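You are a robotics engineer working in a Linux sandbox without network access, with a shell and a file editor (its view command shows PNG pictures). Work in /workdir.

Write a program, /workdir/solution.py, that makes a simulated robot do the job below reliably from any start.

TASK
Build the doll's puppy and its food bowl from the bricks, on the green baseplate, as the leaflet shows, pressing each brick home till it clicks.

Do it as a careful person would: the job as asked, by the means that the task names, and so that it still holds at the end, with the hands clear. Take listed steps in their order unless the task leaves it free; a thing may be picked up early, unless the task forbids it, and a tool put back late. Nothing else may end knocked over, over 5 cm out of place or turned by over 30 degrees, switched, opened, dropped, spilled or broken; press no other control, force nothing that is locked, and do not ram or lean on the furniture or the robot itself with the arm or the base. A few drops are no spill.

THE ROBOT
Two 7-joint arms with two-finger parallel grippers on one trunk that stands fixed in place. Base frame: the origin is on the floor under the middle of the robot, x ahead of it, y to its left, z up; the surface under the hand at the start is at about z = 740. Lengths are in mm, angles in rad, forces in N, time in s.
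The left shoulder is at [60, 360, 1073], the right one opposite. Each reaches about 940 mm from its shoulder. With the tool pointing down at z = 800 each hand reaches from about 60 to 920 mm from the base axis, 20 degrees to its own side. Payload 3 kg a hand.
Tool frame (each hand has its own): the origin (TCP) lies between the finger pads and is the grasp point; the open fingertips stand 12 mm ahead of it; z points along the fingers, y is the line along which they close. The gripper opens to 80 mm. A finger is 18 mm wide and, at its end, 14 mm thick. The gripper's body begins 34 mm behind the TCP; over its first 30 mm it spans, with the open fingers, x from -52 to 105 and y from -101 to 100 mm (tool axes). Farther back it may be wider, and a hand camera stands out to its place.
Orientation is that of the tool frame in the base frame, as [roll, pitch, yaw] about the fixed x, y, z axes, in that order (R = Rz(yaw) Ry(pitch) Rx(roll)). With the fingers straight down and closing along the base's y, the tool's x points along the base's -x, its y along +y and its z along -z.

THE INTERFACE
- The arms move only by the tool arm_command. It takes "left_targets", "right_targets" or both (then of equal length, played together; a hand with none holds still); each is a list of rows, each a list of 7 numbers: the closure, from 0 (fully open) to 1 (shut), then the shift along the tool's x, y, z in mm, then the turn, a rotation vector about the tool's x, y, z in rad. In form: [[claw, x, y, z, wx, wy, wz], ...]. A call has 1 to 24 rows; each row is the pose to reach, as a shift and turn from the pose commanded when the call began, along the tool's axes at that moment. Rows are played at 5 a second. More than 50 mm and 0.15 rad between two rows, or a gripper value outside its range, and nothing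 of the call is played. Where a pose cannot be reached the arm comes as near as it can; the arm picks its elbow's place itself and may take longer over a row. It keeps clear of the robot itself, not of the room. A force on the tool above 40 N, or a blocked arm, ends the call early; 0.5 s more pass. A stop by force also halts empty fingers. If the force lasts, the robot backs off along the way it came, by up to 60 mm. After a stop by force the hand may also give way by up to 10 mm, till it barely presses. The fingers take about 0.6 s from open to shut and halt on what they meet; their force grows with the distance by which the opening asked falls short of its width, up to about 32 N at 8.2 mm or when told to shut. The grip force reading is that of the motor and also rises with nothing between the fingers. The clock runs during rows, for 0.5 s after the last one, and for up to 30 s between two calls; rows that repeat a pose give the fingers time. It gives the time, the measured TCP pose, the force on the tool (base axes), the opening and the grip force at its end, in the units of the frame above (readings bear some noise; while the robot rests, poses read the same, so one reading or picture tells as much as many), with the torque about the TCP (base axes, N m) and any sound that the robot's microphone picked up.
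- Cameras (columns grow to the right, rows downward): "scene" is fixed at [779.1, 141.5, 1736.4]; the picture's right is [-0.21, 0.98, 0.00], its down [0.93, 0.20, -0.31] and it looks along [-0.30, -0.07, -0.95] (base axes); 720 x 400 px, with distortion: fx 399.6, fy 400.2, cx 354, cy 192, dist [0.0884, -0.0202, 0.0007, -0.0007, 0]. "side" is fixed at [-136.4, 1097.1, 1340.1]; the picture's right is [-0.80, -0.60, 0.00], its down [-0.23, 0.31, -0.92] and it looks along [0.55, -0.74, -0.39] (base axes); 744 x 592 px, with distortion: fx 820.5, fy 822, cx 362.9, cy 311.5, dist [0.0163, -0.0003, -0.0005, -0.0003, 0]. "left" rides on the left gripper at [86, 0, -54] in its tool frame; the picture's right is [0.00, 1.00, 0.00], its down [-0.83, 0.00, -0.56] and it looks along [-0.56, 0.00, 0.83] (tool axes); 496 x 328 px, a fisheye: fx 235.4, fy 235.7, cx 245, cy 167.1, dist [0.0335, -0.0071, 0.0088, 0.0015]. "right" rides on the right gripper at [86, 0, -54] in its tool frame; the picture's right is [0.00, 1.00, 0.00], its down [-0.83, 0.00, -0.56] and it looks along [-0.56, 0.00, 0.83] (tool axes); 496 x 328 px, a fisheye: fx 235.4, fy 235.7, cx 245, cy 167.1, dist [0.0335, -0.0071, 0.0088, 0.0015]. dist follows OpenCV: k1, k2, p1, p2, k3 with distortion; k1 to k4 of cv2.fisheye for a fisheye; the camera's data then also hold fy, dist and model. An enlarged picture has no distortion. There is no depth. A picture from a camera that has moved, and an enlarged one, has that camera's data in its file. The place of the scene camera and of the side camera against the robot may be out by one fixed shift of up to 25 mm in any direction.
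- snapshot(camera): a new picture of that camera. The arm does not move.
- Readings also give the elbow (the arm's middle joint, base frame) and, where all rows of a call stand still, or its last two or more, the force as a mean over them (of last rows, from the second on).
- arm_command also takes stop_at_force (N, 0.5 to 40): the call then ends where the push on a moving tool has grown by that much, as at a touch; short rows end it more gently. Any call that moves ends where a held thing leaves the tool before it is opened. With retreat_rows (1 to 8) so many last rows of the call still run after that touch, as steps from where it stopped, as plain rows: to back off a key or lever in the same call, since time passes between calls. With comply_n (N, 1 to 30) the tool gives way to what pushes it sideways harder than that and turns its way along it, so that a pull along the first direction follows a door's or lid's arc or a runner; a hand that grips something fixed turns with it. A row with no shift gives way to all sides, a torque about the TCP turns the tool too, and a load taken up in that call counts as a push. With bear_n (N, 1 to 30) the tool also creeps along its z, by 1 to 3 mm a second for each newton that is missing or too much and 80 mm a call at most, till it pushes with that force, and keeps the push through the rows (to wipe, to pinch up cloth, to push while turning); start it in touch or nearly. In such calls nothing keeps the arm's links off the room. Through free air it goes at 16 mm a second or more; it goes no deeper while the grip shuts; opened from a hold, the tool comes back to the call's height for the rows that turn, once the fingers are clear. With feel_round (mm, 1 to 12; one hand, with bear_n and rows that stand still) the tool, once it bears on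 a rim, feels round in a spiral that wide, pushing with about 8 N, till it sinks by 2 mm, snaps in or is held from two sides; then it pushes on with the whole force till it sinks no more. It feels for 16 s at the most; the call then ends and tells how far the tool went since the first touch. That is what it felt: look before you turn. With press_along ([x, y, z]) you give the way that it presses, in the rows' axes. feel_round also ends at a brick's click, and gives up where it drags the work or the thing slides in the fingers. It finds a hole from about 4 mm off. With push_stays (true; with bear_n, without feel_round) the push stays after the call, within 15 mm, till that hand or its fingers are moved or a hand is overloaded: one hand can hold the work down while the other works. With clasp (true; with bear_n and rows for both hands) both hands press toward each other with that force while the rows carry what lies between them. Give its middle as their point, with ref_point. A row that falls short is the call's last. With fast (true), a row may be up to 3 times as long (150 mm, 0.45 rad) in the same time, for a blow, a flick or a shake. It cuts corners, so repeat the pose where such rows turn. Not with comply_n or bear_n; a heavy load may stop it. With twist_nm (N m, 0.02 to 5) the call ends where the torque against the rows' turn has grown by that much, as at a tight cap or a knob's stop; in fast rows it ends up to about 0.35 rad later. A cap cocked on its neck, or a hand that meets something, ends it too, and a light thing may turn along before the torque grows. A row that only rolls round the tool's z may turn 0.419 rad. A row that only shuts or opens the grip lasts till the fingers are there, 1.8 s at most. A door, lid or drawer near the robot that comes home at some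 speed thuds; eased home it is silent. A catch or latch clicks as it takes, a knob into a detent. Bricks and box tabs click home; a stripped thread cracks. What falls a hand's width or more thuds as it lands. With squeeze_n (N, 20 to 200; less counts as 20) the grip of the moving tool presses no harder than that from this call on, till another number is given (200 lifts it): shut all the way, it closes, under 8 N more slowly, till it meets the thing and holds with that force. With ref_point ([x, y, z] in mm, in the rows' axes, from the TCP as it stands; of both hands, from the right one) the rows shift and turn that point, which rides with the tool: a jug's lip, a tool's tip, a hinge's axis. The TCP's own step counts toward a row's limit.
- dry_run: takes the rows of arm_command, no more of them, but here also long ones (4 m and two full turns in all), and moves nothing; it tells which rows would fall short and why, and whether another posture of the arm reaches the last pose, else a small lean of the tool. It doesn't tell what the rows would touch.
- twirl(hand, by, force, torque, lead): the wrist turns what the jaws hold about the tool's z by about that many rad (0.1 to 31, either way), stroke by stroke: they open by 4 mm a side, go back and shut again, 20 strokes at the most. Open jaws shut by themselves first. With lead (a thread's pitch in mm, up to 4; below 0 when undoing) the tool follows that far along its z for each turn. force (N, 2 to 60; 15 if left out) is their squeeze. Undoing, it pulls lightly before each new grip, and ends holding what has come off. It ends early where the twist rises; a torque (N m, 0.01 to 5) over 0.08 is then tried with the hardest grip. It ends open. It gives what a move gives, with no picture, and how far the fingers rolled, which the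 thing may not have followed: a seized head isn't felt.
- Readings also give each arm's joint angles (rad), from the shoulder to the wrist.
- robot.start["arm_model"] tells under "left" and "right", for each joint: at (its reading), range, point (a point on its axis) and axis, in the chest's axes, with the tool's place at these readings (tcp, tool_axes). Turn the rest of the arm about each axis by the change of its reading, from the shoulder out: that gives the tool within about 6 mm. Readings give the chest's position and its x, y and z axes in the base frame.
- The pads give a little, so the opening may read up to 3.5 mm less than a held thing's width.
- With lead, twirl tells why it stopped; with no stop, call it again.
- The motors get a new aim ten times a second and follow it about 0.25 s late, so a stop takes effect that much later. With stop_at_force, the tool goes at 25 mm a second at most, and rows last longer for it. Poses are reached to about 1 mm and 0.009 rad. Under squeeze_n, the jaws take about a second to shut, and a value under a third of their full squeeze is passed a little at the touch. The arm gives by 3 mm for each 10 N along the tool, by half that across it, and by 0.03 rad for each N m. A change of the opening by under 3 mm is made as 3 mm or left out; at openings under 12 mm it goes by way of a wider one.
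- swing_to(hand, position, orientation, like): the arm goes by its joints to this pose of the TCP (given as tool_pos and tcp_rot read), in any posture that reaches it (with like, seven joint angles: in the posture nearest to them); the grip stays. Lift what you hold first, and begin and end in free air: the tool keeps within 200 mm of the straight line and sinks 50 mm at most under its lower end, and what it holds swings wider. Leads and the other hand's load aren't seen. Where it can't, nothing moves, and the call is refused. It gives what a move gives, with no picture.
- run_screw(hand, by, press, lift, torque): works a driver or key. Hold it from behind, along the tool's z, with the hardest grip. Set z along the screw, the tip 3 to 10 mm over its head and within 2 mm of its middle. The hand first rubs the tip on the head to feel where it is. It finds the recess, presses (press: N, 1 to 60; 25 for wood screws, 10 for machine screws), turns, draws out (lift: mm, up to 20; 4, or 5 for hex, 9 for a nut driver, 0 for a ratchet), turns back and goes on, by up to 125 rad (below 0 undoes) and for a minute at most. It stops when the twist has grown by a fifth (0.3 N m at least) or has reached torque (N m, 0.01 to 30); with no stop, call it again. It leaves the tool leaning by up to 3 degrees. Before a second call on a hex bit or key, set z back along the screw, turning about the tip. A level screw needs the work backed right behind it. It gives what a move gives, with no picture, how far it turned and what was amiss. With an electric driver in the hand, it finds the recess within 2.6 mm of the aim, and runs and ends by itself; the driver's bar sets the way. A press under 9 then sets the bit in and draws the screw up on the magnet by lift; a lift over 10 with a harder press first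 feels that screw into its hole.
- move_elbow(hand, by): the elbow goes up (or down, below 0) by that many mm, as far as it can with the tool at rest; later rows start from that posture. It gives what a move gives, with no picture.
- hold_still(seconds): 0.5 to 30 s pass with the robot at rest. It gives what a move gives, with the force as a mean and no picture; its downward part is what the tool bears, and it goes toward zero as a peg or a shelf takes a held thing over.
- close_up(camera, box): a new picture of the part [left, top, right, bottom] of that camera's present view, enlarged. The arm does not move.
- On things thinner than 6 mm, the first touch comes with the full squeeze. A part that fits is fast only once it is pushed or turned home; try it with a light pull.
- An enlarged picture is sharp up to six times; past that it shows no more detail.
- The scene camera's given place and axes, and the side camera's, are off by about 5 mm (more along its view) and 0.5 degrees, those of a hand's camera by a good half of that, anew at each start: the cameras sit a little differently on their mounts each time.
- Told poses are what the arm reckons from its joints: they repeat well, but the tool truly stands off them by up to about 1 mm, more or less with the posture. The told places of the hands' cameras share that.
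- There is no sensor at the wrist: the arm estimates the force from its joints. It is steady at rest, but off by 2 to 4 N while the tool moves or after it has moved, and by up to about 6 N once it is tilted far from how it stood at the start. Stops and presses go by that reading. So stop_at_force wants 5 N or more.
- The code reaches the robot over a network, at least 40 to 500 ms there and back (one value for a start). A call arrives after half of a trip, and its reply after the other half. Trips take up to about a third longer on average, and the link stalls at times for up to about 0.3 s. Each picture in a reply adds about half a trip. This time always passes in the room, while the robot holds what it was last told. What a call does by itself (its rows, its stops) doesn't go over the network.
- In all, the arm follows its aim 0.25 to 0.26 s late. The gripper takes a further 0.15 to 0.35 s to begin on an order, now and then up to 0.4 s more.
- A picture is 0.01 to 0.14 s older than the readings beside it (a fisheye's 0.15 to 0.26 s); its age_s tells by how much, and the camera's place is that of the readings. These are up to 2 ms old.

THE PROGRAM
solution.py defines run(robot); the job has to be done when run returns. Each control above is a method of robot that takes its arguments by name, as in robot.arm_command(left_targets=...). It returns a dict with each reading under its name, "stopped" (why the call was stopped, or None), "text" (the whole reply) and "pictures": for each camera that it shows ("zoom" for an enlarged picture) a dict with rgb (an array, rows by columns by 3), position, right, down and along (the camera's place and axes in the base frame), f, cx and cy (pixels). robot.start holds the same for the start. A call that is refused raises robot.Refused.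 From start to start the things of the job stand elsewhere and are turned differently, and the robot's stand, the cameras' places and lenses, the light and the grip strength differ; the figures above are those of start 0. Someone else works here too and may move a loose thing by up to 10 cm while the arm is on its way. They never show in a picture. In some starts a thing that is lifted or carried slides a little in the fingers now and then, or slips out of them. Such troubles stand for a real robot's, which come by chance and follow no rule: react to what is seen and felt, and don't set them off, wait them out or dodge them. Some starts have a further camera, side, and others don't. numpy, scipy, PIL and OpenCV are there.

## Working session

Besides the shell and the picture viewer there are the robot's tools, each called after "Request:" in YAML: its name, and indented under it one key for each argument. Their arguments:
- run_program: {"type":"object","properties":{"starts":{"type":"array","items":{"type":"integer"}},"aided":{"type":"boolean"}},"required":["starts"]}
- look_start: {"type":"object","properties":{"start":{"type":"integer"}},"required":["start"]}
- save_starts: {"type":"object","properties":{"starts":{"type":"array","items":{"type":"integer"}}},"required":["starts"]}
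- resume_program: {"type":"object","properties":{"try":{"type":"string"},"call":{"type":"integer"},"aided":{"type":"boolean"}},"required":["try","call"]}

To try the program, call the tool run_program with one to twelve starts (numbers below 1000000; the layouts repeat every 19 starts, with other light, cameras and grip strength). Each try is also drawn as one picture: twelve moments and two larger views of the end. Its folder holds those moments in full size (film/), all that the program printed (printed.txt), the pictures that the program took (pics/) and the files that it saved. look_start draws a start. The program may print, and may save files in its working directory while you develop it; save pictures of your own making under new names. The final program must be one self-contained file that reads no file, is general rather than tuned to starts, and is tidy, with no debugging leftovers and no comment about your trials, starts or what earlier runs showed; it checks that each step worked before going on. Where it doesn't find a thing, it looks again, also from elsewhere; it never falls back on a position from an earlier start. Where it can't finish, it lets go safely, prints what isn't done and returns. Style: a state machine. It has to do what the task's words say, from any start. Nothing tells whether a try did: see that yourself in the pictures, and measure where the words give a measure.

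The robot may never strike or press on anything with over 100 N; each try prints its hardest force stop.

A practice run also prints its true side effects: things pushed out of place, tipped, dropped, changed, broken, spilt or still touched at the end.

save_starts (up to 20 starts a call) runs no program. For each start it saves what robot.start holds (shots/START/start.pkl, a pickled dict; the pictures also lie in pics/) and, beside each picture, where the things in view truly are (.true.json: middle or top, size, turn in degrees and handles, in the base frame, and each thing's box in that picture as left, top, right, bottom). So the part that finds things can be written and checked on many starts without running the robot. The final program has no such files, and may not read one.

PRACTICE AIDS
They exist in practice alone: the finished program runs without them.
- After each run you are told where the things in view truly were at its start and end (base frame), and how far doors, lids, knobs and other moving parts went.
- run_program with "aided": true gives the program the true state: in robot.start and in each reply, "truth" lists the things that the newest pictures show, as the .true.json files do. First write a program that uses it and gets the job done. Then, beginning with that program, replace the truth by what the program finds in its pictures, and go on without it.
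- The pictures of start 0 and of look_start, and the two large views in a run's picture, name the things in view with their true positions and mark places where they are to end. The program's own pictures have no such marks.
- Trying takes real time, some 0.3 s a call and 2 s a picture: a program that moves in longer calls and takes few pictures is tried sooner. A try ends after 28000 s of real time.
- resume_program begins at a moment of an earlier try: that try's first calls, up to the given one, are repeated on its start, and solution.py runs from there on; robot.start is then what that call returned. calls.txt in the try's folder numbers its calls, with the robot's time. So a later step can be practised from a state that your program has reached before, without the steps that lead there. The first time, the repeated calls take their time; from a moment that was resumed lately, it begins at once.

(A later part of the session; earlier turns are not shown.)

```bash
cd /workdir && cat rs.py ld.py mkres.py show.py ed.py; python3 rs.py 028 | head -150
```

```text
# rs.py RUN : short digest of troubles per start
import sys,glob,re
for d in sorted(glob.glob('runs/%s_start*'%sys.argv[1]),key=lambda d:int(d.split('start')[1])):
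    out=[]
    for l in open(d+'/log.txt'):
        t=l[:6].strip().split('.')[0]
        if 'PRINT' in l and 'not done: step' not in l:
            m=l.split('PRINT ')[1].strip()
            if 'DROP' in m: out.append('\n  %s DROP %s:'%(t,re.search(r'DROP (\d+)',m)[1]))
            elif 'left the tool' in m: out.append('\n  %s SLIP in %s:'%(t,m.split(':')[0]))
            else: out.append('\n  %s ! %s'%(t,m[:110]))
        elif 'HUNT ' in l and '->' in l:
            m=re.search(r'pics (\d+).. -> (.*)',l); r=re.search(r'(\S+) \| \S+ tilt (\d+) score (\S+)',m[2])
            out.append('h%s(%s)'%(m[1],'z%.0f t%s s%s'%(float(r[1])-740,r[2],r[3]) if r else 'NONE'))
        elif 'RESCUE' in l: out.append('SHOVE' if 'shove 1' in l else 'R')
        elif ' SURVEY' in l and float(t)>30: out.append('SURVEY')
        elif ' TAMP' in l: out.append('\n  %s TAMP'%t)
        elif 'Traceback' in l: out.append('TRACEBACK')
    print(d.split('_')[1],open(d+'/printed.txt').read().strip().split('\n')[-1],*out)
# load a Builder state of a dev run offline: b=load(run,call,state)
from dv import *
import io
_NAMED=[*PLAN,*KINDS,BASEPLATE,*[k.shape for k in KINDS]]
def load(run,call=None,state='choose'):
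    S,big=pickle.load(open('/workdir/runs/%s/states.pkl'%run,'rb'))
    key=max(k for k in S if k[1]==state and (call is None or k[0]<=call))
    class U(pickle.Unpickler):
        def persistent_load(s,p): return {'g':globals(),'n':_NAMED,'r':[None,None],'b':big}[p[0]][p[1]]
    return U(io.BytesIO(S[key])).load()
def tilt(q): return np.degrees(np.arccos(np.clip(q[2,2],-1,1)))
import sys,glob,pickle,zlib,base64,pickletools
# mkres.py RUN CALL [STATE] [extra code] -> xr.py
d=glob.glob('runs/'+sys.argv[1]+'*')[0];S,B=pickle.load(open(d+'/states.pkl','rb'));c=int(sys.argv[2])
k=[k for k in S if k[0]==c and (len(sys.argv)<4 or sys.argv[3] in ('',k[1]))][0]
ids={a for op,a,p in pickletools.genops(S[k]) if isinstance(a,int)}
big={i:(v*0 if v.dtype=='uint8' else v) for i,v in B.items() if i in ids}
open('xr.py','w').write('DEV.update(troubles=4,resume=%r)\n%s\n'%(base64.b64encode(zlib.compress(pickle.dumps((c,k[1],S[k],big)))).decode(),sys.argv[4] if len(sys.argv)>4 else ''))
print(k)
import pickle,sys,glob,cv2,numpy as np
d=glob.glob('/workdir/runs/'+sys.argv[1]+'*')[0]
R=pickle.load(open(d+'/rec.pkl','rb'))['rec']
ims=[]
k=float(sys.argv[2])
for a in sys.argv[3:]:
    raw=a.endswith('r');r=R[int(a.rstrip('r'))];im=cv2.imdecode(r['jpg'],1)
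    im=cv2.convertScaleAbs(cv2.resize(im,None,fx=k,fy=k,interpolation=cv2.INTER_CUBIC),alpha=1.2)
    fits=r['fits'] if r['state'] not in('fetch','reach') else sorted(r['fits'],key=lambda f:-f[0])[:1]
    for n,(s,px,p) in enumerate([] if raw else fits):
        for u in px.astype(float): cv2.circle(im,tuple(int(round(((x+.5)*k-.5)*16)) for x in u),12,[(0,255,255),(255,0,255),(0,255,0),(255,255,0)][n%4],-1,cv2.LINE_AA,4)
    cv2.putText(im,'%s %s '%(a,r['state'])+' '.join('%.2f'%f[0] for f in fits),(4,16),0,.55,(255,255,0),1,cv2.LINE_AA);ims.append(im)
cols=min(len(ims),int(2000//(496*k)))
h=max(i.shape[0] for i in ims);w=max(i.shape[1] for i in ims)
o=np.zeros((h*((len(ims)+cols-1)//cols),w*cols,3),np.uint8)
for n,i in enumerate(ims): o[h*(n//cols):h*(n//cols)+i.shape[0],w*(n%cols):w*(n%cols)+i.shape[1]]=i
cv2.imwrite('/workdir/v/m.png',o[...,::-1])
def sub(path, old, new):
    s=open(path).read(); assert s.count(old)==1, (path, old, s.count(old))
    open(path,'w').write(s.replace(old,new))
def between(path, a, b, new):
    s=open(path).read(); i=s.index(a); j=s.index(b,i) if b else len(s)
    open(path,'w').write(s[:i]+new+s[j:])
A,V,C,D,P,B,Z=['src/'+n+'.py' for n in 'a_model b_vision c_finding d_arm e_planning f_builder z_dev'.split()]
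start2 built 20 troubles 5 real 1276 
  422 DROP 8: h123(z0 t0 s0.77) 
  578 DROP 11: h163(z0 t0 s0.74) 
  864 DROP 16: h229(z0 t0 s0.77) 
  961 ! reach: the brown 1x2 brick is not where it was 
  1026 DROP 18: h264(z0 t0 s0.71)
start8 built 5 troubles 31 real 1715 
  47 DROP 0: h34(z0 t0 s0.67) 
  223 DROP 4: h87(z0 t0 s0.78) 
  316 DROP 5: h107(z12 t3 s0.67) R 
  370 ! grasp: the fingers did not close on the yellow 2x2 tile h115(z11 t1 s0.77) R 
  418 ! grasp: the fingers did not close on the yellow 2x2 tile h123(z12 t5 s0.64) R 
  463 ! grasp: the fingers did not close on the yellow 2x2 tile h131(z11 t1 s0.73) R 
  509 ! grasp: the fingers did not close on the yellow 2x2 tile h139(z12 t1 s0.74) R 
  557 ! grasp: the fingers did not close on the yellow 2x2 tile h147(z12 t2 s0.67) R 
  601 ! grasp: the fingers did not close on the yellow 2x2 tile h155(z11 t3 s0.75) R 
  648 ! grasp: the fingers did not close on the yellow 2x2 tile h163(z11 t1 s0.78) R 
  694 ! grasp: the fingers did not close on the yellow 2x2 tile h171(z11 t1 s0.69) R 
  735 ! grasp: the fingers did not close on the yellow 2x2 tile h179(z12 t1 s0.75) R 
  780 ! grasp: the fingers did not close on the yellow 2x2 tile h187(z11 t2 s0.72) R 
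  826 ! grasp: the fingers did not close on the yellow 2x2 tile h195(z11 t1 s0.71) R 
  867 ! grasp: the fingers did not close on the yellow 2x2 tile h203(z11 t0 s0.69) R 
  907 ! grasp: the fingers did not close on the yellow 2x2 tile h211(z11 t1 s0.71) R 
  950 ! grasp: the fingers did not close on the yellow 2x2 tile h219(z12 t1 s0.72) R 
  993 ! grasp: the fingers did not close on the yellow 2x2 tile h227(z10 t1 s0.73) SHOVE h235(z10 t3 s0.74) R 
  1091 ! grasp: the fingers did not close on the yellow 2x2 tile h243(z12 t2 s0.76) R 
  1142 ! grasp: the fingers did not close on the yellow 2x2 tile h251(z11 t3 s0.74) R 
  1192 ! grasp: the fingers did not close on the yellow 2x2 tile h259(z11 t3 s0.75) R 
  1241 ! grasp: the fingers did not close on the yellow 2x2 tile h267(z11 t3 s0.77) R 
  1285 ! grasp: the fingers did not close on the yellow 2x2 tile h275(z11 t3 s0.75) R 
  1330 ! grasp: the fingers did not close on the yellow 2x2 tile h283(z11 t3 s0.76) R 
  1373 ! grasp: the fingers did not close on the yellow 2x2 tile h291(z11 t3 s0.77) R 
  1422 ! grasp: the fingers did not close on the yellow 2x2 tile h299(z11 t2 s0.77) R 
  1470 ! grasp: the fingers did not close on the yellow 2x2 tile h307(z11 t2 s0.76) R 
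  1514 ! grasp: the fingers did not close on the yellow 2x2 tile h315(z11 t1 s0.70) R 
  1554 ! grasp: the fingers did not close on the yellow 2x2 tile h323(z11 t1 s0.76) R 
  1594 ! grasp: the fingers did not close on the yellow 2x2 tile
start9 built 20 troubles 10 real 1565 
  98 SLIP in approach: h44(z0 t0 s0.77) 
  186 DROP 2: h64(z0 t0 s0.72) 
  515 SLIP in approach: h137(z0 t0 s0.76) 
  613 DROP 9: h157(z0 t0 s0.77) 
  682 ! press: the left hand was stopped in row 4 (left hand): the force on the tool passed its limit at 40 N (the rea 
  909 DROP 13: h220(z0 t0 s0.78) 
  1012 DROP 14: h240(z1 t4 s0.62) R h244(z-0 t3 s0.77) R h248(z0 t0 s0.77)
start10 built 16 troubles 31 real 5321 
  179 DROP 3: h88(z0 t0 s0.76) 
  304 DROP 5: h118(z0 t0 s0.77) 
  389 DROP 6: h138(z14 t21 s0.58) R h142(z0 t0 s0.68) 
  700 DROP 11: h202(z0 t0 s0.63) 
  799 DROP 12: h222(z0 t0 s0.68) 
  1005 SLIP in approach: h275(z8 t91 s0.57) R h279(z25 t92 s0.50) R h283(NONE) SURVEY SURVEY h335(NONE) h339(NONE) h343(NONE) h347(NONE) h351(NONE) SURVEY h379(NONE) h383(NONE) h387(NONE) h391(z37 t105 s0.42) 
  1673 ! approach: the baseplate is not where it was pic 397:0.09 
  1686 ! approach: the baseplate is not where it was pic 402:0.09 
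  1700 DROP 16: h411(z0 t0 s0.64) 
  1803 ! slide: the left hand was stopped in row 11 (left hand): the force on the tool passed its limit at 40 N (the re 
  1906 ! approach: the baseplate is not where it was pic 425:0.09 
  1919 ! approach: the baseplate is not where it was pic 430:0.09 
  1925 SLIP in recover: h435(z7 t91 s0.59) R h439(z7 t88 s0.59) R h443(z7 t89 s0.63) R h447(z7 t89 s0.58) R h451(z8 t88 s0.59) R h455(z8 t90 s0.63) R h459(z8 t89 s0.56) R h463(z7 t89 s0.56) R h467(z8 t90 s0.61) R h471(z7 t89 s0.58) R h475(z7 t88 s0.55) R h479(z8 t90 s0.59) R h483(z8 t91 s0.68) R h487(z7 t89 s0.55) R 
  2893 ! not done: 6 of the pieces did not click home
start11 built 20 troubles 9 real 1499 
  57 DROP 0: h34(z0 t0 s0.67) 
  354 DROP 5: h97(z0 t0 s0.72) 
  476 DROP 7: h127(z0 t0 s0.74) 
  668 DROP 10: h167(z0 t0 s0.66) 
  762 DROP 11: h187(z24 t1 s0.70) R h191(z0 t0 s0.72) 
  938 DROP 12: h211(z0 t0 s0.72) 
  1040 DROP 13: h231(z100 t4 s0.62) R h235(z0 t0 s0.77)
start12 built 11 troubles 6 real 2075 
  240 DROP 4: h79(z0 t0 s0.75) 
  329 DROP 5: h99(z0 t0 s0.71) 
  414 SLIP in approach: h119(z0 t0 s0.83) 
  541 DROP 8: h147(z0 t0 s0.73) 
  603 TAMP 
  657 DROP 10: h178(z0 t0 s0.73) 
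  772 DROP 11: h201(NONE) SURVEY SURVEY h253(NONE) h257(NONE) h261(NONE) h265(NONE) h269(NONE) SURVEY h297(NONE) h301(NONE) h305(NONE) h309(NONE) h313(NONE) SURVEY h341(NONE) h345(NONE) h349(NONE) h353(NONE) h357(NONE) SURVEY h385(NONE) h389(NONE) h393(NONE) h397(NONE) h401(NONE) SURVEY h429(NONE) h433(NONE) h437(NONE) h441(NONE) h445(NONE) 
  1862 ! no orange sloped brick can be found and taken
start14 built 5 troubles 31 real 1345 
  74 DROP 1: h43(z0 t0 s0.78) 
  174 DROP 3: h73(z0 t0 s0.65) 
  279 DROP 5: h103(z7 t179 s0.78) R h107(z7 t180 s0.76) R h111(z7 t180 s0.78) R h115(z7 t180 s0.76) R h119(z6 t180 s0.78) R h123(z6 t180 s0.78) R h127(z7 t180 s0.78) R h131(z7 t180 s0.77) R h135(z7 t180 s0.78) R h139(z6 t180 s0.77) R h143(z7 t180 s0.76) R h147(z7 t180 s0.78) R h151(z7 t180 s0.78) R h155(z7 t180 s0.76) R h159(z7 t180 s0.78) R h163(z7 t180 s0.77) R h167(z7 t180 s0.77) R h171(z7 t180 s0.78) R h175(z7 t180 s0.76) R h179(z7 t179 s0.77) R h183(z7 t180 s0.78) R h187(z6 t180 s0.77) R h191(z7 t180 s0.77) R h195(z7 t180 s0.78) R h199(z6 t180 s0.77) R h203(z7 t179 s0.77) R h207(z7 t179 s0.77) R h211(z7 t180 s0.77) R
start15 built 20 troubles 13 real 1685 
  53 DROP 0: h34(z0 t0 s0.81) 
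  189 DROP 2: h64(z0 t0 s0.81) 
  274 DROP 3: h84(z0 t0 s0.75) 
  438 DROP 6: h124(z0 t0 s0.79) 
  610 DROP 8: h157(z0 t0 s0.75) 
  763 DROP 10: h190(z0 t0 s0.79) 
  980 DROP 14: h243(z1 t4 s0.78) R h247(z0 t0 s0.74) 
  1193 ! press: the puppy is not where it was pic 280:0.77 280:0.31 
  1213 ! approach: the baseplate is not where it was pic 285:0.40 
  1257 ! verify: the brown 1x2 brick does not sit on its seat pic 297:0.66 297:0.24 h302(z9 t91 s0.66) R h306(z8 t90 s0.63) R h310(z0 t0 s0.73)
start16 built 20 troubles 10 real 1611 
  149 DROP 2: h54(z4 t9 s0.72) R h58(z0 t0 s0.82) 
  254 ! reach: the orange 2x2 brick is not where it was 
  386 DROP 4: h93(z0 t0 s0.78) h175(z0 t0 s0.80) h184(z0 t0 s0.74) 
  973 DROP 11: h194(z0 t0 s0.80) 
  1284 DROP 16: h254(z0 t0 s0.76) 
  1386 DROP 17: h274(z0 t0 s0.77) 
  1526 DROP 19: h303(z0 t0 s0.76)
start17 built 20 troubles 9 real 1490 
  94 DROP 0: h58(z3 t11 s0.68) R h62(z0 t0 s0.70) 
  227 DROP 1: h82(z0 t0 s0.68) 
  354 DROP 3: h112(z0 t0 s0.80) 
  445 DROP 4: h132(z0 t0 s0.72) 
  539 DROP 5: h152(z0 t0 s0.73) 
  676 DROP 7: h182(z0 t0 s0.80) 
  811 DROP 9: h212(z0 t0 s0.73) 
  1243 ! reach: the orange 2x4 plate is not where it was
```

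```bash
cd /workdir && awk '$1>=316 && $1<=425' runs/028_start8/log.txt | cut -c1-230 | grep -v "^ *[0-9.]* *cmd . [0-9]*  .*XXXX" | sed -n 1,70p
```

```text
 316.3    cmd r 1  [639.7, 184.9, 827.8] F [0.4, 1.8, -1.3] w 0.0 j 0.8 1.0 -0.0 1.3 0.4 0.7 -1.0
 316.3 PRINT approach: DROP 5 yellow 2x2 tile from [639.7 184.9 827.8 | 83.5]
 316.3 RECOVER (real 398 call 267)
 319.3    cmd r 2  [638.8, 173.4, 861.2] F [0.2, 2.6, -0.5] w 0.0 j 0.8 0.9 -0.1 1.3 0.5 0.7 -1.1
 323.3    cmd r 17  [549.9, 184.0, 1060.5] F [-0.7, 0.3, -1.5] w 0.0 j 1.2 0.7 -0.5 1.2 0.3 1.4 0.7
 324.6    base [701.1 176.6 740.0 | 174.6]
 324.6 HUNT (real 405 call 276)
 330.8    cmd r 24  [386.0, -472.7, 1061.0] F [1.0, 1.5, -0.4] w 0.0 j 0.6 -0.9 -0.8 2.7 -0.6 1.3 0.2
 331.8    cmd r 2  [379.0, -499.9, 1061.0] F [0.3, 2.8, -0.5] w 0.0 j 0.5 -0.9 -0.8 2.6 -0.6 1.3 0.1
 338.8    cmd l 24  [605.4, 237.2, 891.2] F [-1.0, 0.4, -2.0] w 38.8 j 0.1 0.3 0.1 2.2 -0.0 0.7 -2.6
 340.8    cmd l 7  [662.1, 171.8, 848.1] F [1.7, 0.9, -2.4] w 38.8 j 0.1 0.6 0.2 1.9 -0.2 0.7 -3.1
 343.8    cmd l 12  [650.0, 201.9, 849.9] F [0.6, 0.1, -3.1] w 38.8 j 0.3 0.5 -0.1 2.0 0.1 0.7 -1.9
 347.0    cmd l 13  [618.6, 195.4, 850.0] F [0.0, 0.2, -2.7] w 38.8 j 0.6 0.5 -0.3 2.1 0.2 0.6 -0.6
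 350.2    cmd l 13  [619.3, 163.1, 849.6] F [1.4, -0.2, -2.4] w 38.8 j 0.9 0.5 -0.6 2.0 0.4 0.7 0.8
 351.2    HUNT yellow 2x2 tile at [638. 180.] pics 107.. -> [637.9 179.6 751.7 | 173.2] tilt 3 score 0.67
 351.2 CHOOSE (real 427 call 289)
 351.2    RESCUE tilt 3 -> 0 lean 3/0 side 0.01 share 0.06 shove 0
 351.2    JOB left yellow 2x2 tile [631.6 158.4 765.9 | -104.3] seat None spot [509.3 30.4 740.4 | 150.0] cost 177 grip 123 w 31 open 46 slack 173
 351.2 REACH (real 433 call 289)
 366.4    cmd l 23  [629.8, 158.4, 803.8] F [2.2, 0.8, -2.0] w 46.8 j 0.3 0.6 0.1 2.0 -0.1 0.5 -1.4
 366.4 GRASP (real 439 call 290)
 368.6    cmd l 2 {'stop_at_force': 9} [631.7, 158.3, 765.5] F [1.3, -0.1, -1.3] w 46.8 j 0.3 0.7 0.1 2.0 -0.1 0.4 -1.4
 370.4    cmd l 1  [631.7, 158.3, 765.6] F [1.3, -0.1, -1.4] w 0.0 j 0.3 0.7 0.1 2.0 -0.1 0.4 -1.4
 370.4 PRINT grasp: the fingers did not close on the yellow 2x2 tile
 370.4 RECOVER (real 442 call 292)
 373.5    cmd l 2  [630.1, 158.5, 800.8] F [1.5, -0.5, -3.0] w 0.0 j 0.3 0.6 0.1 2.0 -0.1 0.5 -1.4
 378.4    cmd l 22  [591.9, 49.4, 1060.7] F [1.0, 0.0, -2.2] w 0.0 j 0.7 0.2 -0.2 1.8 0.0 1.1 0.5
 378.4    base [715.2 176.7 740.0 | 175.3]
 378.4 HUNT (real 449 call 300)
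 384.8    cmd l 24  [660.7, 155.9, 892.3] F [0.5, 0.1, -1.6] w 0.0 j 0.2 0.5 0.1 1.9 -0.1 0.8 -2.2
 386.7    cmd l 7  [678.4, 182.8, 849.9] F [-0.4, -0.1, -2.2] w 0.0 j 0.1 0.6 0.2 1.8 -0.2 0.7 -2.8
 389.7    cmd l 12  [657.9, 207.8, 849.9] F [0.5, -0.9, -2.4] w 0.0 j 0.3 0.5 -0.1 2.0 0.1 0.7 -1.6
 392.9    cmd l 13  [629.8, 192.4, 850.1] F [1.7, -0.1, -1.4] w 0.0 j 0.6 0.5 -0.3 2.0 0.3 0.6 -0.3
 396.1    cmd l 13  [640.1, 161.9, 849.3] F [2.4, 1.3, -2.8] w 0.0 j 0.9 0.6 -0.6 2.0 0.5 0.7 1.1
 397.1    HUNT yellow 2x2 tile at [653. 183.] pics 115.. -> [650.5 181.9 751.4 | 175.0] tilt 1 score 0.77
 397.1 CHOOSE (real 466 call 310)
 397.1    RESCUE tilt 1 -> 1 lean 1/0 side 0.01 share 0.06 shove 0
 397.1    JOB left yellow 2x2 tile [629.4 175.6 765.5 | 17.4] seat None spot [509.3 30.4 740.6 | -150.0] cost 193 grip 123 w 31 open 42 slack 185
 397.1 REACH (real 491 call 310)
 414.7    cmd l 7  [629.5, 176.3, 803.6] F [-1.3, 0.1, -2.4] w 42.8 j 0.6 0.6 -0.3 2.0 0.3 0.6 0.4
 414.7 GRASP (real 499 call 311)
 417.0    cmd l 2 {'stop_at_force': 9} [629.5, 175.4, 766.0] F [-0.1, 1.1, -2.9] w 42.8 j 0.6 0.7 -0.3 2.0 0.4 0.5 0.4
 418.6    cmd l 1  [629.5, 175.5, 766.0] F [-0.2, 1.3, -2.8] w 0.0 j 0.6 0.7 -0.3 2.0 0.4 0.5 0.4
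 418.6 PRINT grasp: the fingers did not close on the yellow 2x2 tile
 418.6 RECOVER (real 502 call 313)
 421.6    cmd l 2  [629.1, 176.2, 800.5] F [1.3, -0.7, -3.6] w 0.0 j 0.6 0.6 -0.3 2.0 0.3 0.6 0.4
 424.4    cmd l 11  [509.5, 286.4, 1059.6] F [1.7, -2.0, -0.9] w 0.0 j 0.6 -0.3 -0.4 2.4 -0.1 1.0 0.3
 424.4    base [726.4 187.2 740.0 | 167.8]
 424.4 HUNT (real 510 call 321)
```

```bash
cd /workdir && python3 show.py 028_start8 1 107r 108r 109r 110r 115r 116r 117r 118r
```

```text
(no output)
```

View /workdir/v/m.png

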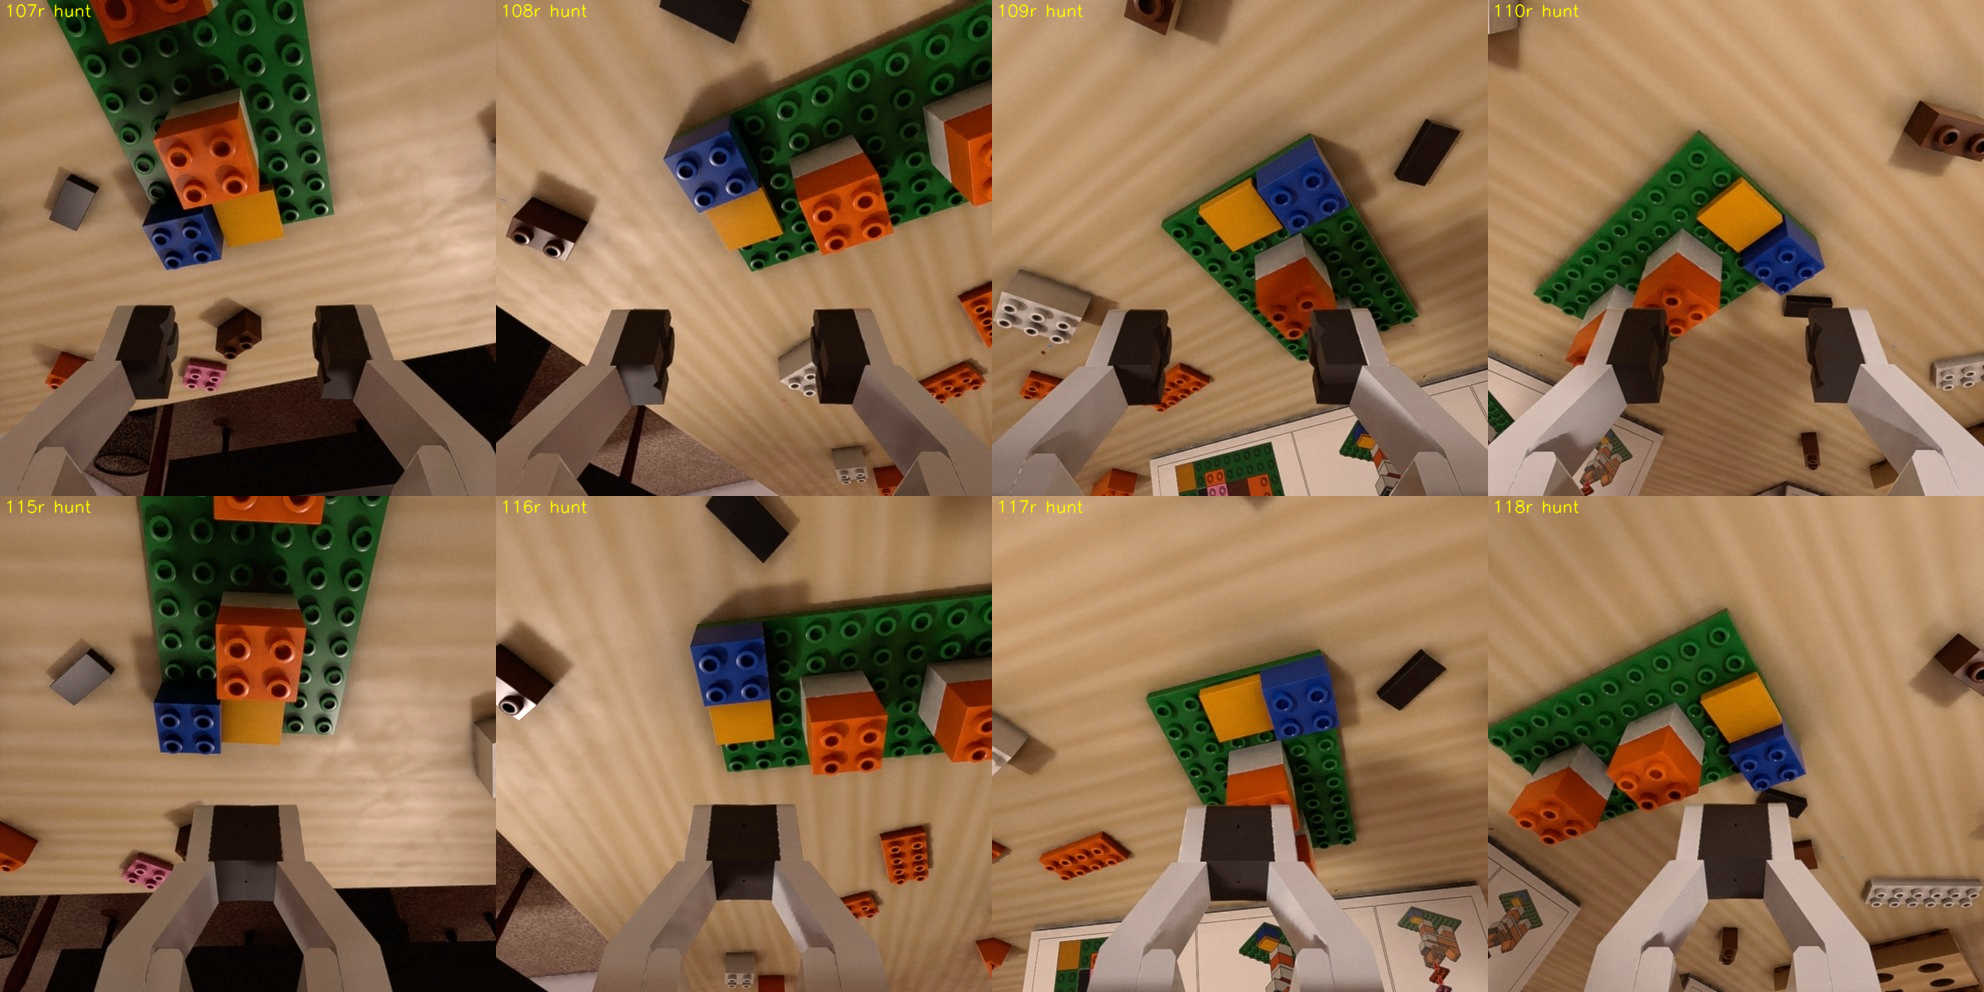

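```bash
cd /workdir && awk '$1>=995 && $1<=1190' runs/028_start10/log.txt | cut -c1-200 | grep -v "cmd . [0-9][0-9] " | sed -n 1,70p; grep -n "HUNT \|RESCUE\|JOB\|PRINT" runs/028_start10/log.txt | awk -F: '{ $1=""; print }' | awk '$1>=1560 && $1<=2120' | cut -c1-220
```

```text
 997.1    seen pic 269 brown 1x2 brick 0.83 [434.0 257.1 740.0 | 85.5] expected [433.6 257.2 740.0 | 85.4]
 998.3    cmd l 2  [437.8, 256.6, 783.0] F [0.7, -0.6, -0.1] w 46.9 j 0.1 0.3 0.1 2.7 -0.2 0.2 0.3
 998.3 GRASP (real 1142 call 727)
1000.0    cmd l 2 {'stop_at_force': 9} [437.2, 256.8, 758.4] F [0.4, 0.2, -0.4] w 46.9 j 0.2 0.4 0.1 2.7 -0.2 0.1 0.3
1002.0    cmd l 1  [437.4, 257.6, 758.4] F [0.2, -0.5, 0.4] w 30.9 j 0.2 0.4 0.0 2.7 -0.2 0.1 0.3 pic 270:0.74
1002.0    TAKEN [ 0.04  0.   -0.49 -0.    3.83  0.  ] z 0.39
1002.0 APPROACH (real 1145 call 730)
1005.8 PRINT approach: the left hand was stopped in row 17 (left hand): the held thing left the tool; the commanded pose is now the measured one
1005.8 RECOVER (real 1149 call 731)
1008.9    cmd l 2  [480.4, 28.1, 936.7] F [-0.2, -0.4, -1.1] w 0.0 j 0.3 0.2 0.4 2.3 -0.1 0.7 -0.5
1012.5    base [529.9 -82.3 740.0 | 165.8]
1012.5 HUNT (real 1156 call 739)
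1021.5    cmd l 9  [504.2, 18.3, 880.6] F [0.2, -0.7, -0.6] w 0.0 j 0.0 0.4 0.6 2.2 -0.4 0.7 -2.6
1032.3    HUNT brown 1x2 brick at [481.  28.] pics 275.. -> [580.9 -9.6 747.6 | 139.7] tilt 91 score 0.57
1032.3 CHOOSE (real 1193 call 749)
1032.3    RESCUE tilt 91 -> 90 lean 9/0 side 0.11 share 0.72 shove 0
1032.3    JOB left brown 1x2 brick [568.6 -6.0 754.9 | -85.1] seat None spot [511.0 35.2 750.9 | 180.0] cost 523 grip 476 w 23 open 38 slack 161
1032.3 REACH (real 1208 call 749)
1059.3 GRASP (real 1218 call 750)
1061.6    cmd l 2 {'stop_at_force': 9} [568.9, -6.4, 755.0] F [-0.2, 0.9, 1.0] w 38.0 j 0.4 0.7 0.2 2.0 -0.0 0.3 -0.9
1062.8    cmd l 1  [568.9, -6.5, 755.1] F [0.0, 0.6, 1.6] w 22.8 j 0.4 0.7 0.2 2.0 -0.0 0.4 -0.9
1065.6    cmd l 4 {'stop_at_force': 15} [567.4, -0.5, 798.4] F [0.2, 0.3, -0.9] w 22.8 j 0.4 0.6 0.2 2.0 -0.0 0.4 -0.9
1065.6    TAKEN [ 0.55  0.    0.15  0.   -0.01  0.  ] z 50.93
1065.6 SET_DOWN (real 1223 call 753)
1067.5    cmd l 7  [499.0, 39.0, 791.4] F [-0.3, -0.1, -1.3] w 22.8 j 0.5 0.5 0.1 2.2 -0.2 0.4 -0.8
1069.6    cmd l 2 {'stop_at_force': 9} [499.1, 38.5, 758.8] F [-1.1, 0.6, -0.5] w 22.8 j 0.5 0.6 0.1 2.2 -0.2 0.4 -0.8
1070.6    cmd l 1  [499.1, 38.5, 758.8] F [-1.1, 0.6, -0.4] w 38.7 j 0.5 0.6 0.1 2.2 -0.2 0.4 -0.8
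1072.2    cmd l 5  [499.2, 38.1, 796.3] F [-0.5, -0.3, -0.7] w 38.7 j 0.5 0.5 0.2 2.2 -0.2 0.4 -0.8
1072.2 HUNT (real 1229 call 757)
1088.4    HUNT brown 1x2 brick at [511.  36.] pics 279.. -> [492.8 -40.1 765.0 | -140.1] tilt 92 score 0.50
1088.4 CHOOSE (real 1251 call 767)
1088.4    RESCUE tilt 92 -> 15 lean 45/32 side 0.56 share 0.42 shove 0
1088.4    JOB right brown 1x2 brick [476.0 -35.7 774.0 | 166.2] seat None spot [503.6 36.5 742.4 | 120.0] cost 168 grip 101 w 31 open 46 slack 73
1088.4 REACH (real 1275 call 767)
1115.2    cmd l 6  [378.9, 500.1, 1059.6] F [0.9, 0.0, 0.3] w 38.7 j 0.5 -0.9 -0.8 2.6 -0.6 1.3 0.1
1126.8 GRASP (real 1291 call 773)
1129.0    cmd r 2 {'stop_at_force': 9} [476.1, -35.9, 773.9] F [1.8, 1.9, 3.2] w 46.8 j 0.6 0.5 0.2 2.3 -1.7 0.7 -0.6
1130.2    cmd r 1  [476.1, -35.7, 773.9] F [1.6, 2.2, 3.5] w 31.2 j 0.6 0.5 0.2 2.3 -1.7 0.7 -0.6
1132.9    cmd r 4 {'stop_at_force': 15} [450.2, -28.9, 806.4] F [1.7, 1.0, -0.1] w 31.2 j 0.6 0.4 0.2 2.3 -1.7 0.7 -0.6
1132.9    TAKEN [-0.01  0.   -0.18  0.   -1.73  0.  ] z 57.42
1132.9 SET_DOWN (real 1299 call 776)
1139.6     move_elbow heard: pop
1140.9    cmd r 2 {'stop_at_force': 9} [508.1, 39.1, 787.2] F [-2.2, 0.3, 2.8] w 31.2 j 0.6 0.9 0.2 1.5 -0.1 1.4 -2.9 stopped in row 1 (right hand): the force on the tool changed by as much as was ask
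1142.1    cmd r 1  [507.9, 39.0, 787.2] F [-2.6, -0.4, 1.9] w 46.1 j 0.5 0.9 0.2 1.5 -0.1 1.4 -2.9
1143.6    cmd r 5  [524.1, 48.7, 819.2] F [-1.5, -1.5, 1.6] w 46.1 j 0.5 0.9 0.2 1.4 -0.1 1.5 -2.9
1143.6 HUNT (real 1319 call 781)
1171.8    HUNT brown 1x2 brick at [504.  37.] pics 283.. -> None
1171.8 SURVEY (real 1371 call 793)
 1599.2    HUNT brown 1x2 brick at [530. -82.] pics 387.. -> None
 1599.2 HUNT (real 1804 call 979)
 1623.2    HUNT brown 1x2 brick at [574. -19.] pics 391.. -> [671.4 -0.9 776.6 | -155.7] tilt 105 score 0.42
 1623.2    JOB left brown 1x2 brick [654.8 225.0 758.5 | -57.6] seat 16 spot False cost 49 grip 4 w 32 open 47 slack 186
 1673.4 PRINT approach  the baseplate is not where it was pic 397 0.09
 1686.8 PRINT approach  the baseplate is not where it was pic 402 0.09
 1700.2 PRINT approach  DROP 16 brown 1x2 brick from [435.8 -38.4 994.7 | -41.6]
 1705.8 HUNT (real 2030 call 1029)
 1752.4    HUNT brown 1x2 brick at [439. -31.] pics 411.. -> [426.6 -30.9 740.0 | 54.7] tilt 0 score 0.64
 1752.4    JOB left brown 1x2 brick [431.2 -29.8 776.0 | 13.2] seat None spot [411.1 -88.8 740.0 | 54.7] cost 0 grip 0 w 0 open 0 slack 123
 1803.5 PRINT slide  the left hand was stopped in row 11 (left hand)  the force on the tool passed its limit at 40 N (the readings are from after the stop); the commanded pose is now the measured one
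 1809.0    JOB left brown 1x2 brick [414.6 -57.3 761.6 | -126.4] seat None spot [441.4 175.2 740.0 | 120.0] cost 198 grip 120 w 16 open 31 slack 212
 1859.5    JOB left brown 1x2 brick [444.8 177.2 758.5 | 29.7] seat 16 spot False cost 46 grip 4 w 32 open 47 slack 121
 1906.2 PRINT approach  the baseplate is not where it was pic 425 0.09
 1919.6 PRINT approach  the baseplate is not where it was pic 430 0.09
 1925.4 PRINT recover  the left hand was stopped in row 9 (left hand)  the held thing left the tool; the commanded pose is now the measured one
 1930.9 HUNT (real 2569 call 1109)
 1962.9    HUNT brown 1x2 brick at [ 494. -127.] pics 435.. -> [500.9 -139.8 746.6 | -26.8] tilt 91 score 0.59
 1962.9    RESCUE tilt 91 -> 90 lean 27/0 side 0.45 share 0.14 shove 0
 1962.9    JOB left brown 1x2 brick [480.8 -143.0 760.3 | 44.1] seat None spot [433.1 110.4 754.7 | -150.0] cost 638 grip 526 w 23 open 31 slack 31
 2028.9 HUNT (real 2788 call 1136)
 2044.2    HUNT brown 1x2 brick at [432. 113.] pics 439.. -> [432.4 116.3 747.1 | 103.6] tilt 88 score 0.59
 2044.2    RESCUE tilt 88 -> 90 lean 2/0 side 0.03 share 0.83 shove 0
 2044.2    JOB left brown 1x2 brick [439.3 127.4 753.8 | -59.1] seat None spot [416.6 106.9 748.4 | 60.0] cost 504 grip 467 w 23 open 38 slack 121
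 2091.8 HUNT (real 2966 call 1152)
 2109.4    HUNT brown 1x2 brick at [417. 107.] pics 443.. -> [417.6 107.5 747.3 | 113.9] tilt 89 score 0.63
 2109.4    RESCUE tilt 89 -> 90 lean 1/0 side 0.02 share 0.83 shove 0
 2109.4    JOB left brown 1x2 brick [423.4 117.6 753.7 | -30.1] seat None spot [416.6 106.9 748.4 | 60.0] cost 501 grip 464 w 23 open 38 slack 123
```

```bash
cd /workdir && python3 show.py 028_start10 0.8 275r 276r 277r 278r 279r 280r 281r 282r 283r 284r 391r 392r 435r 436r 437r
```

```text
(no output)
```

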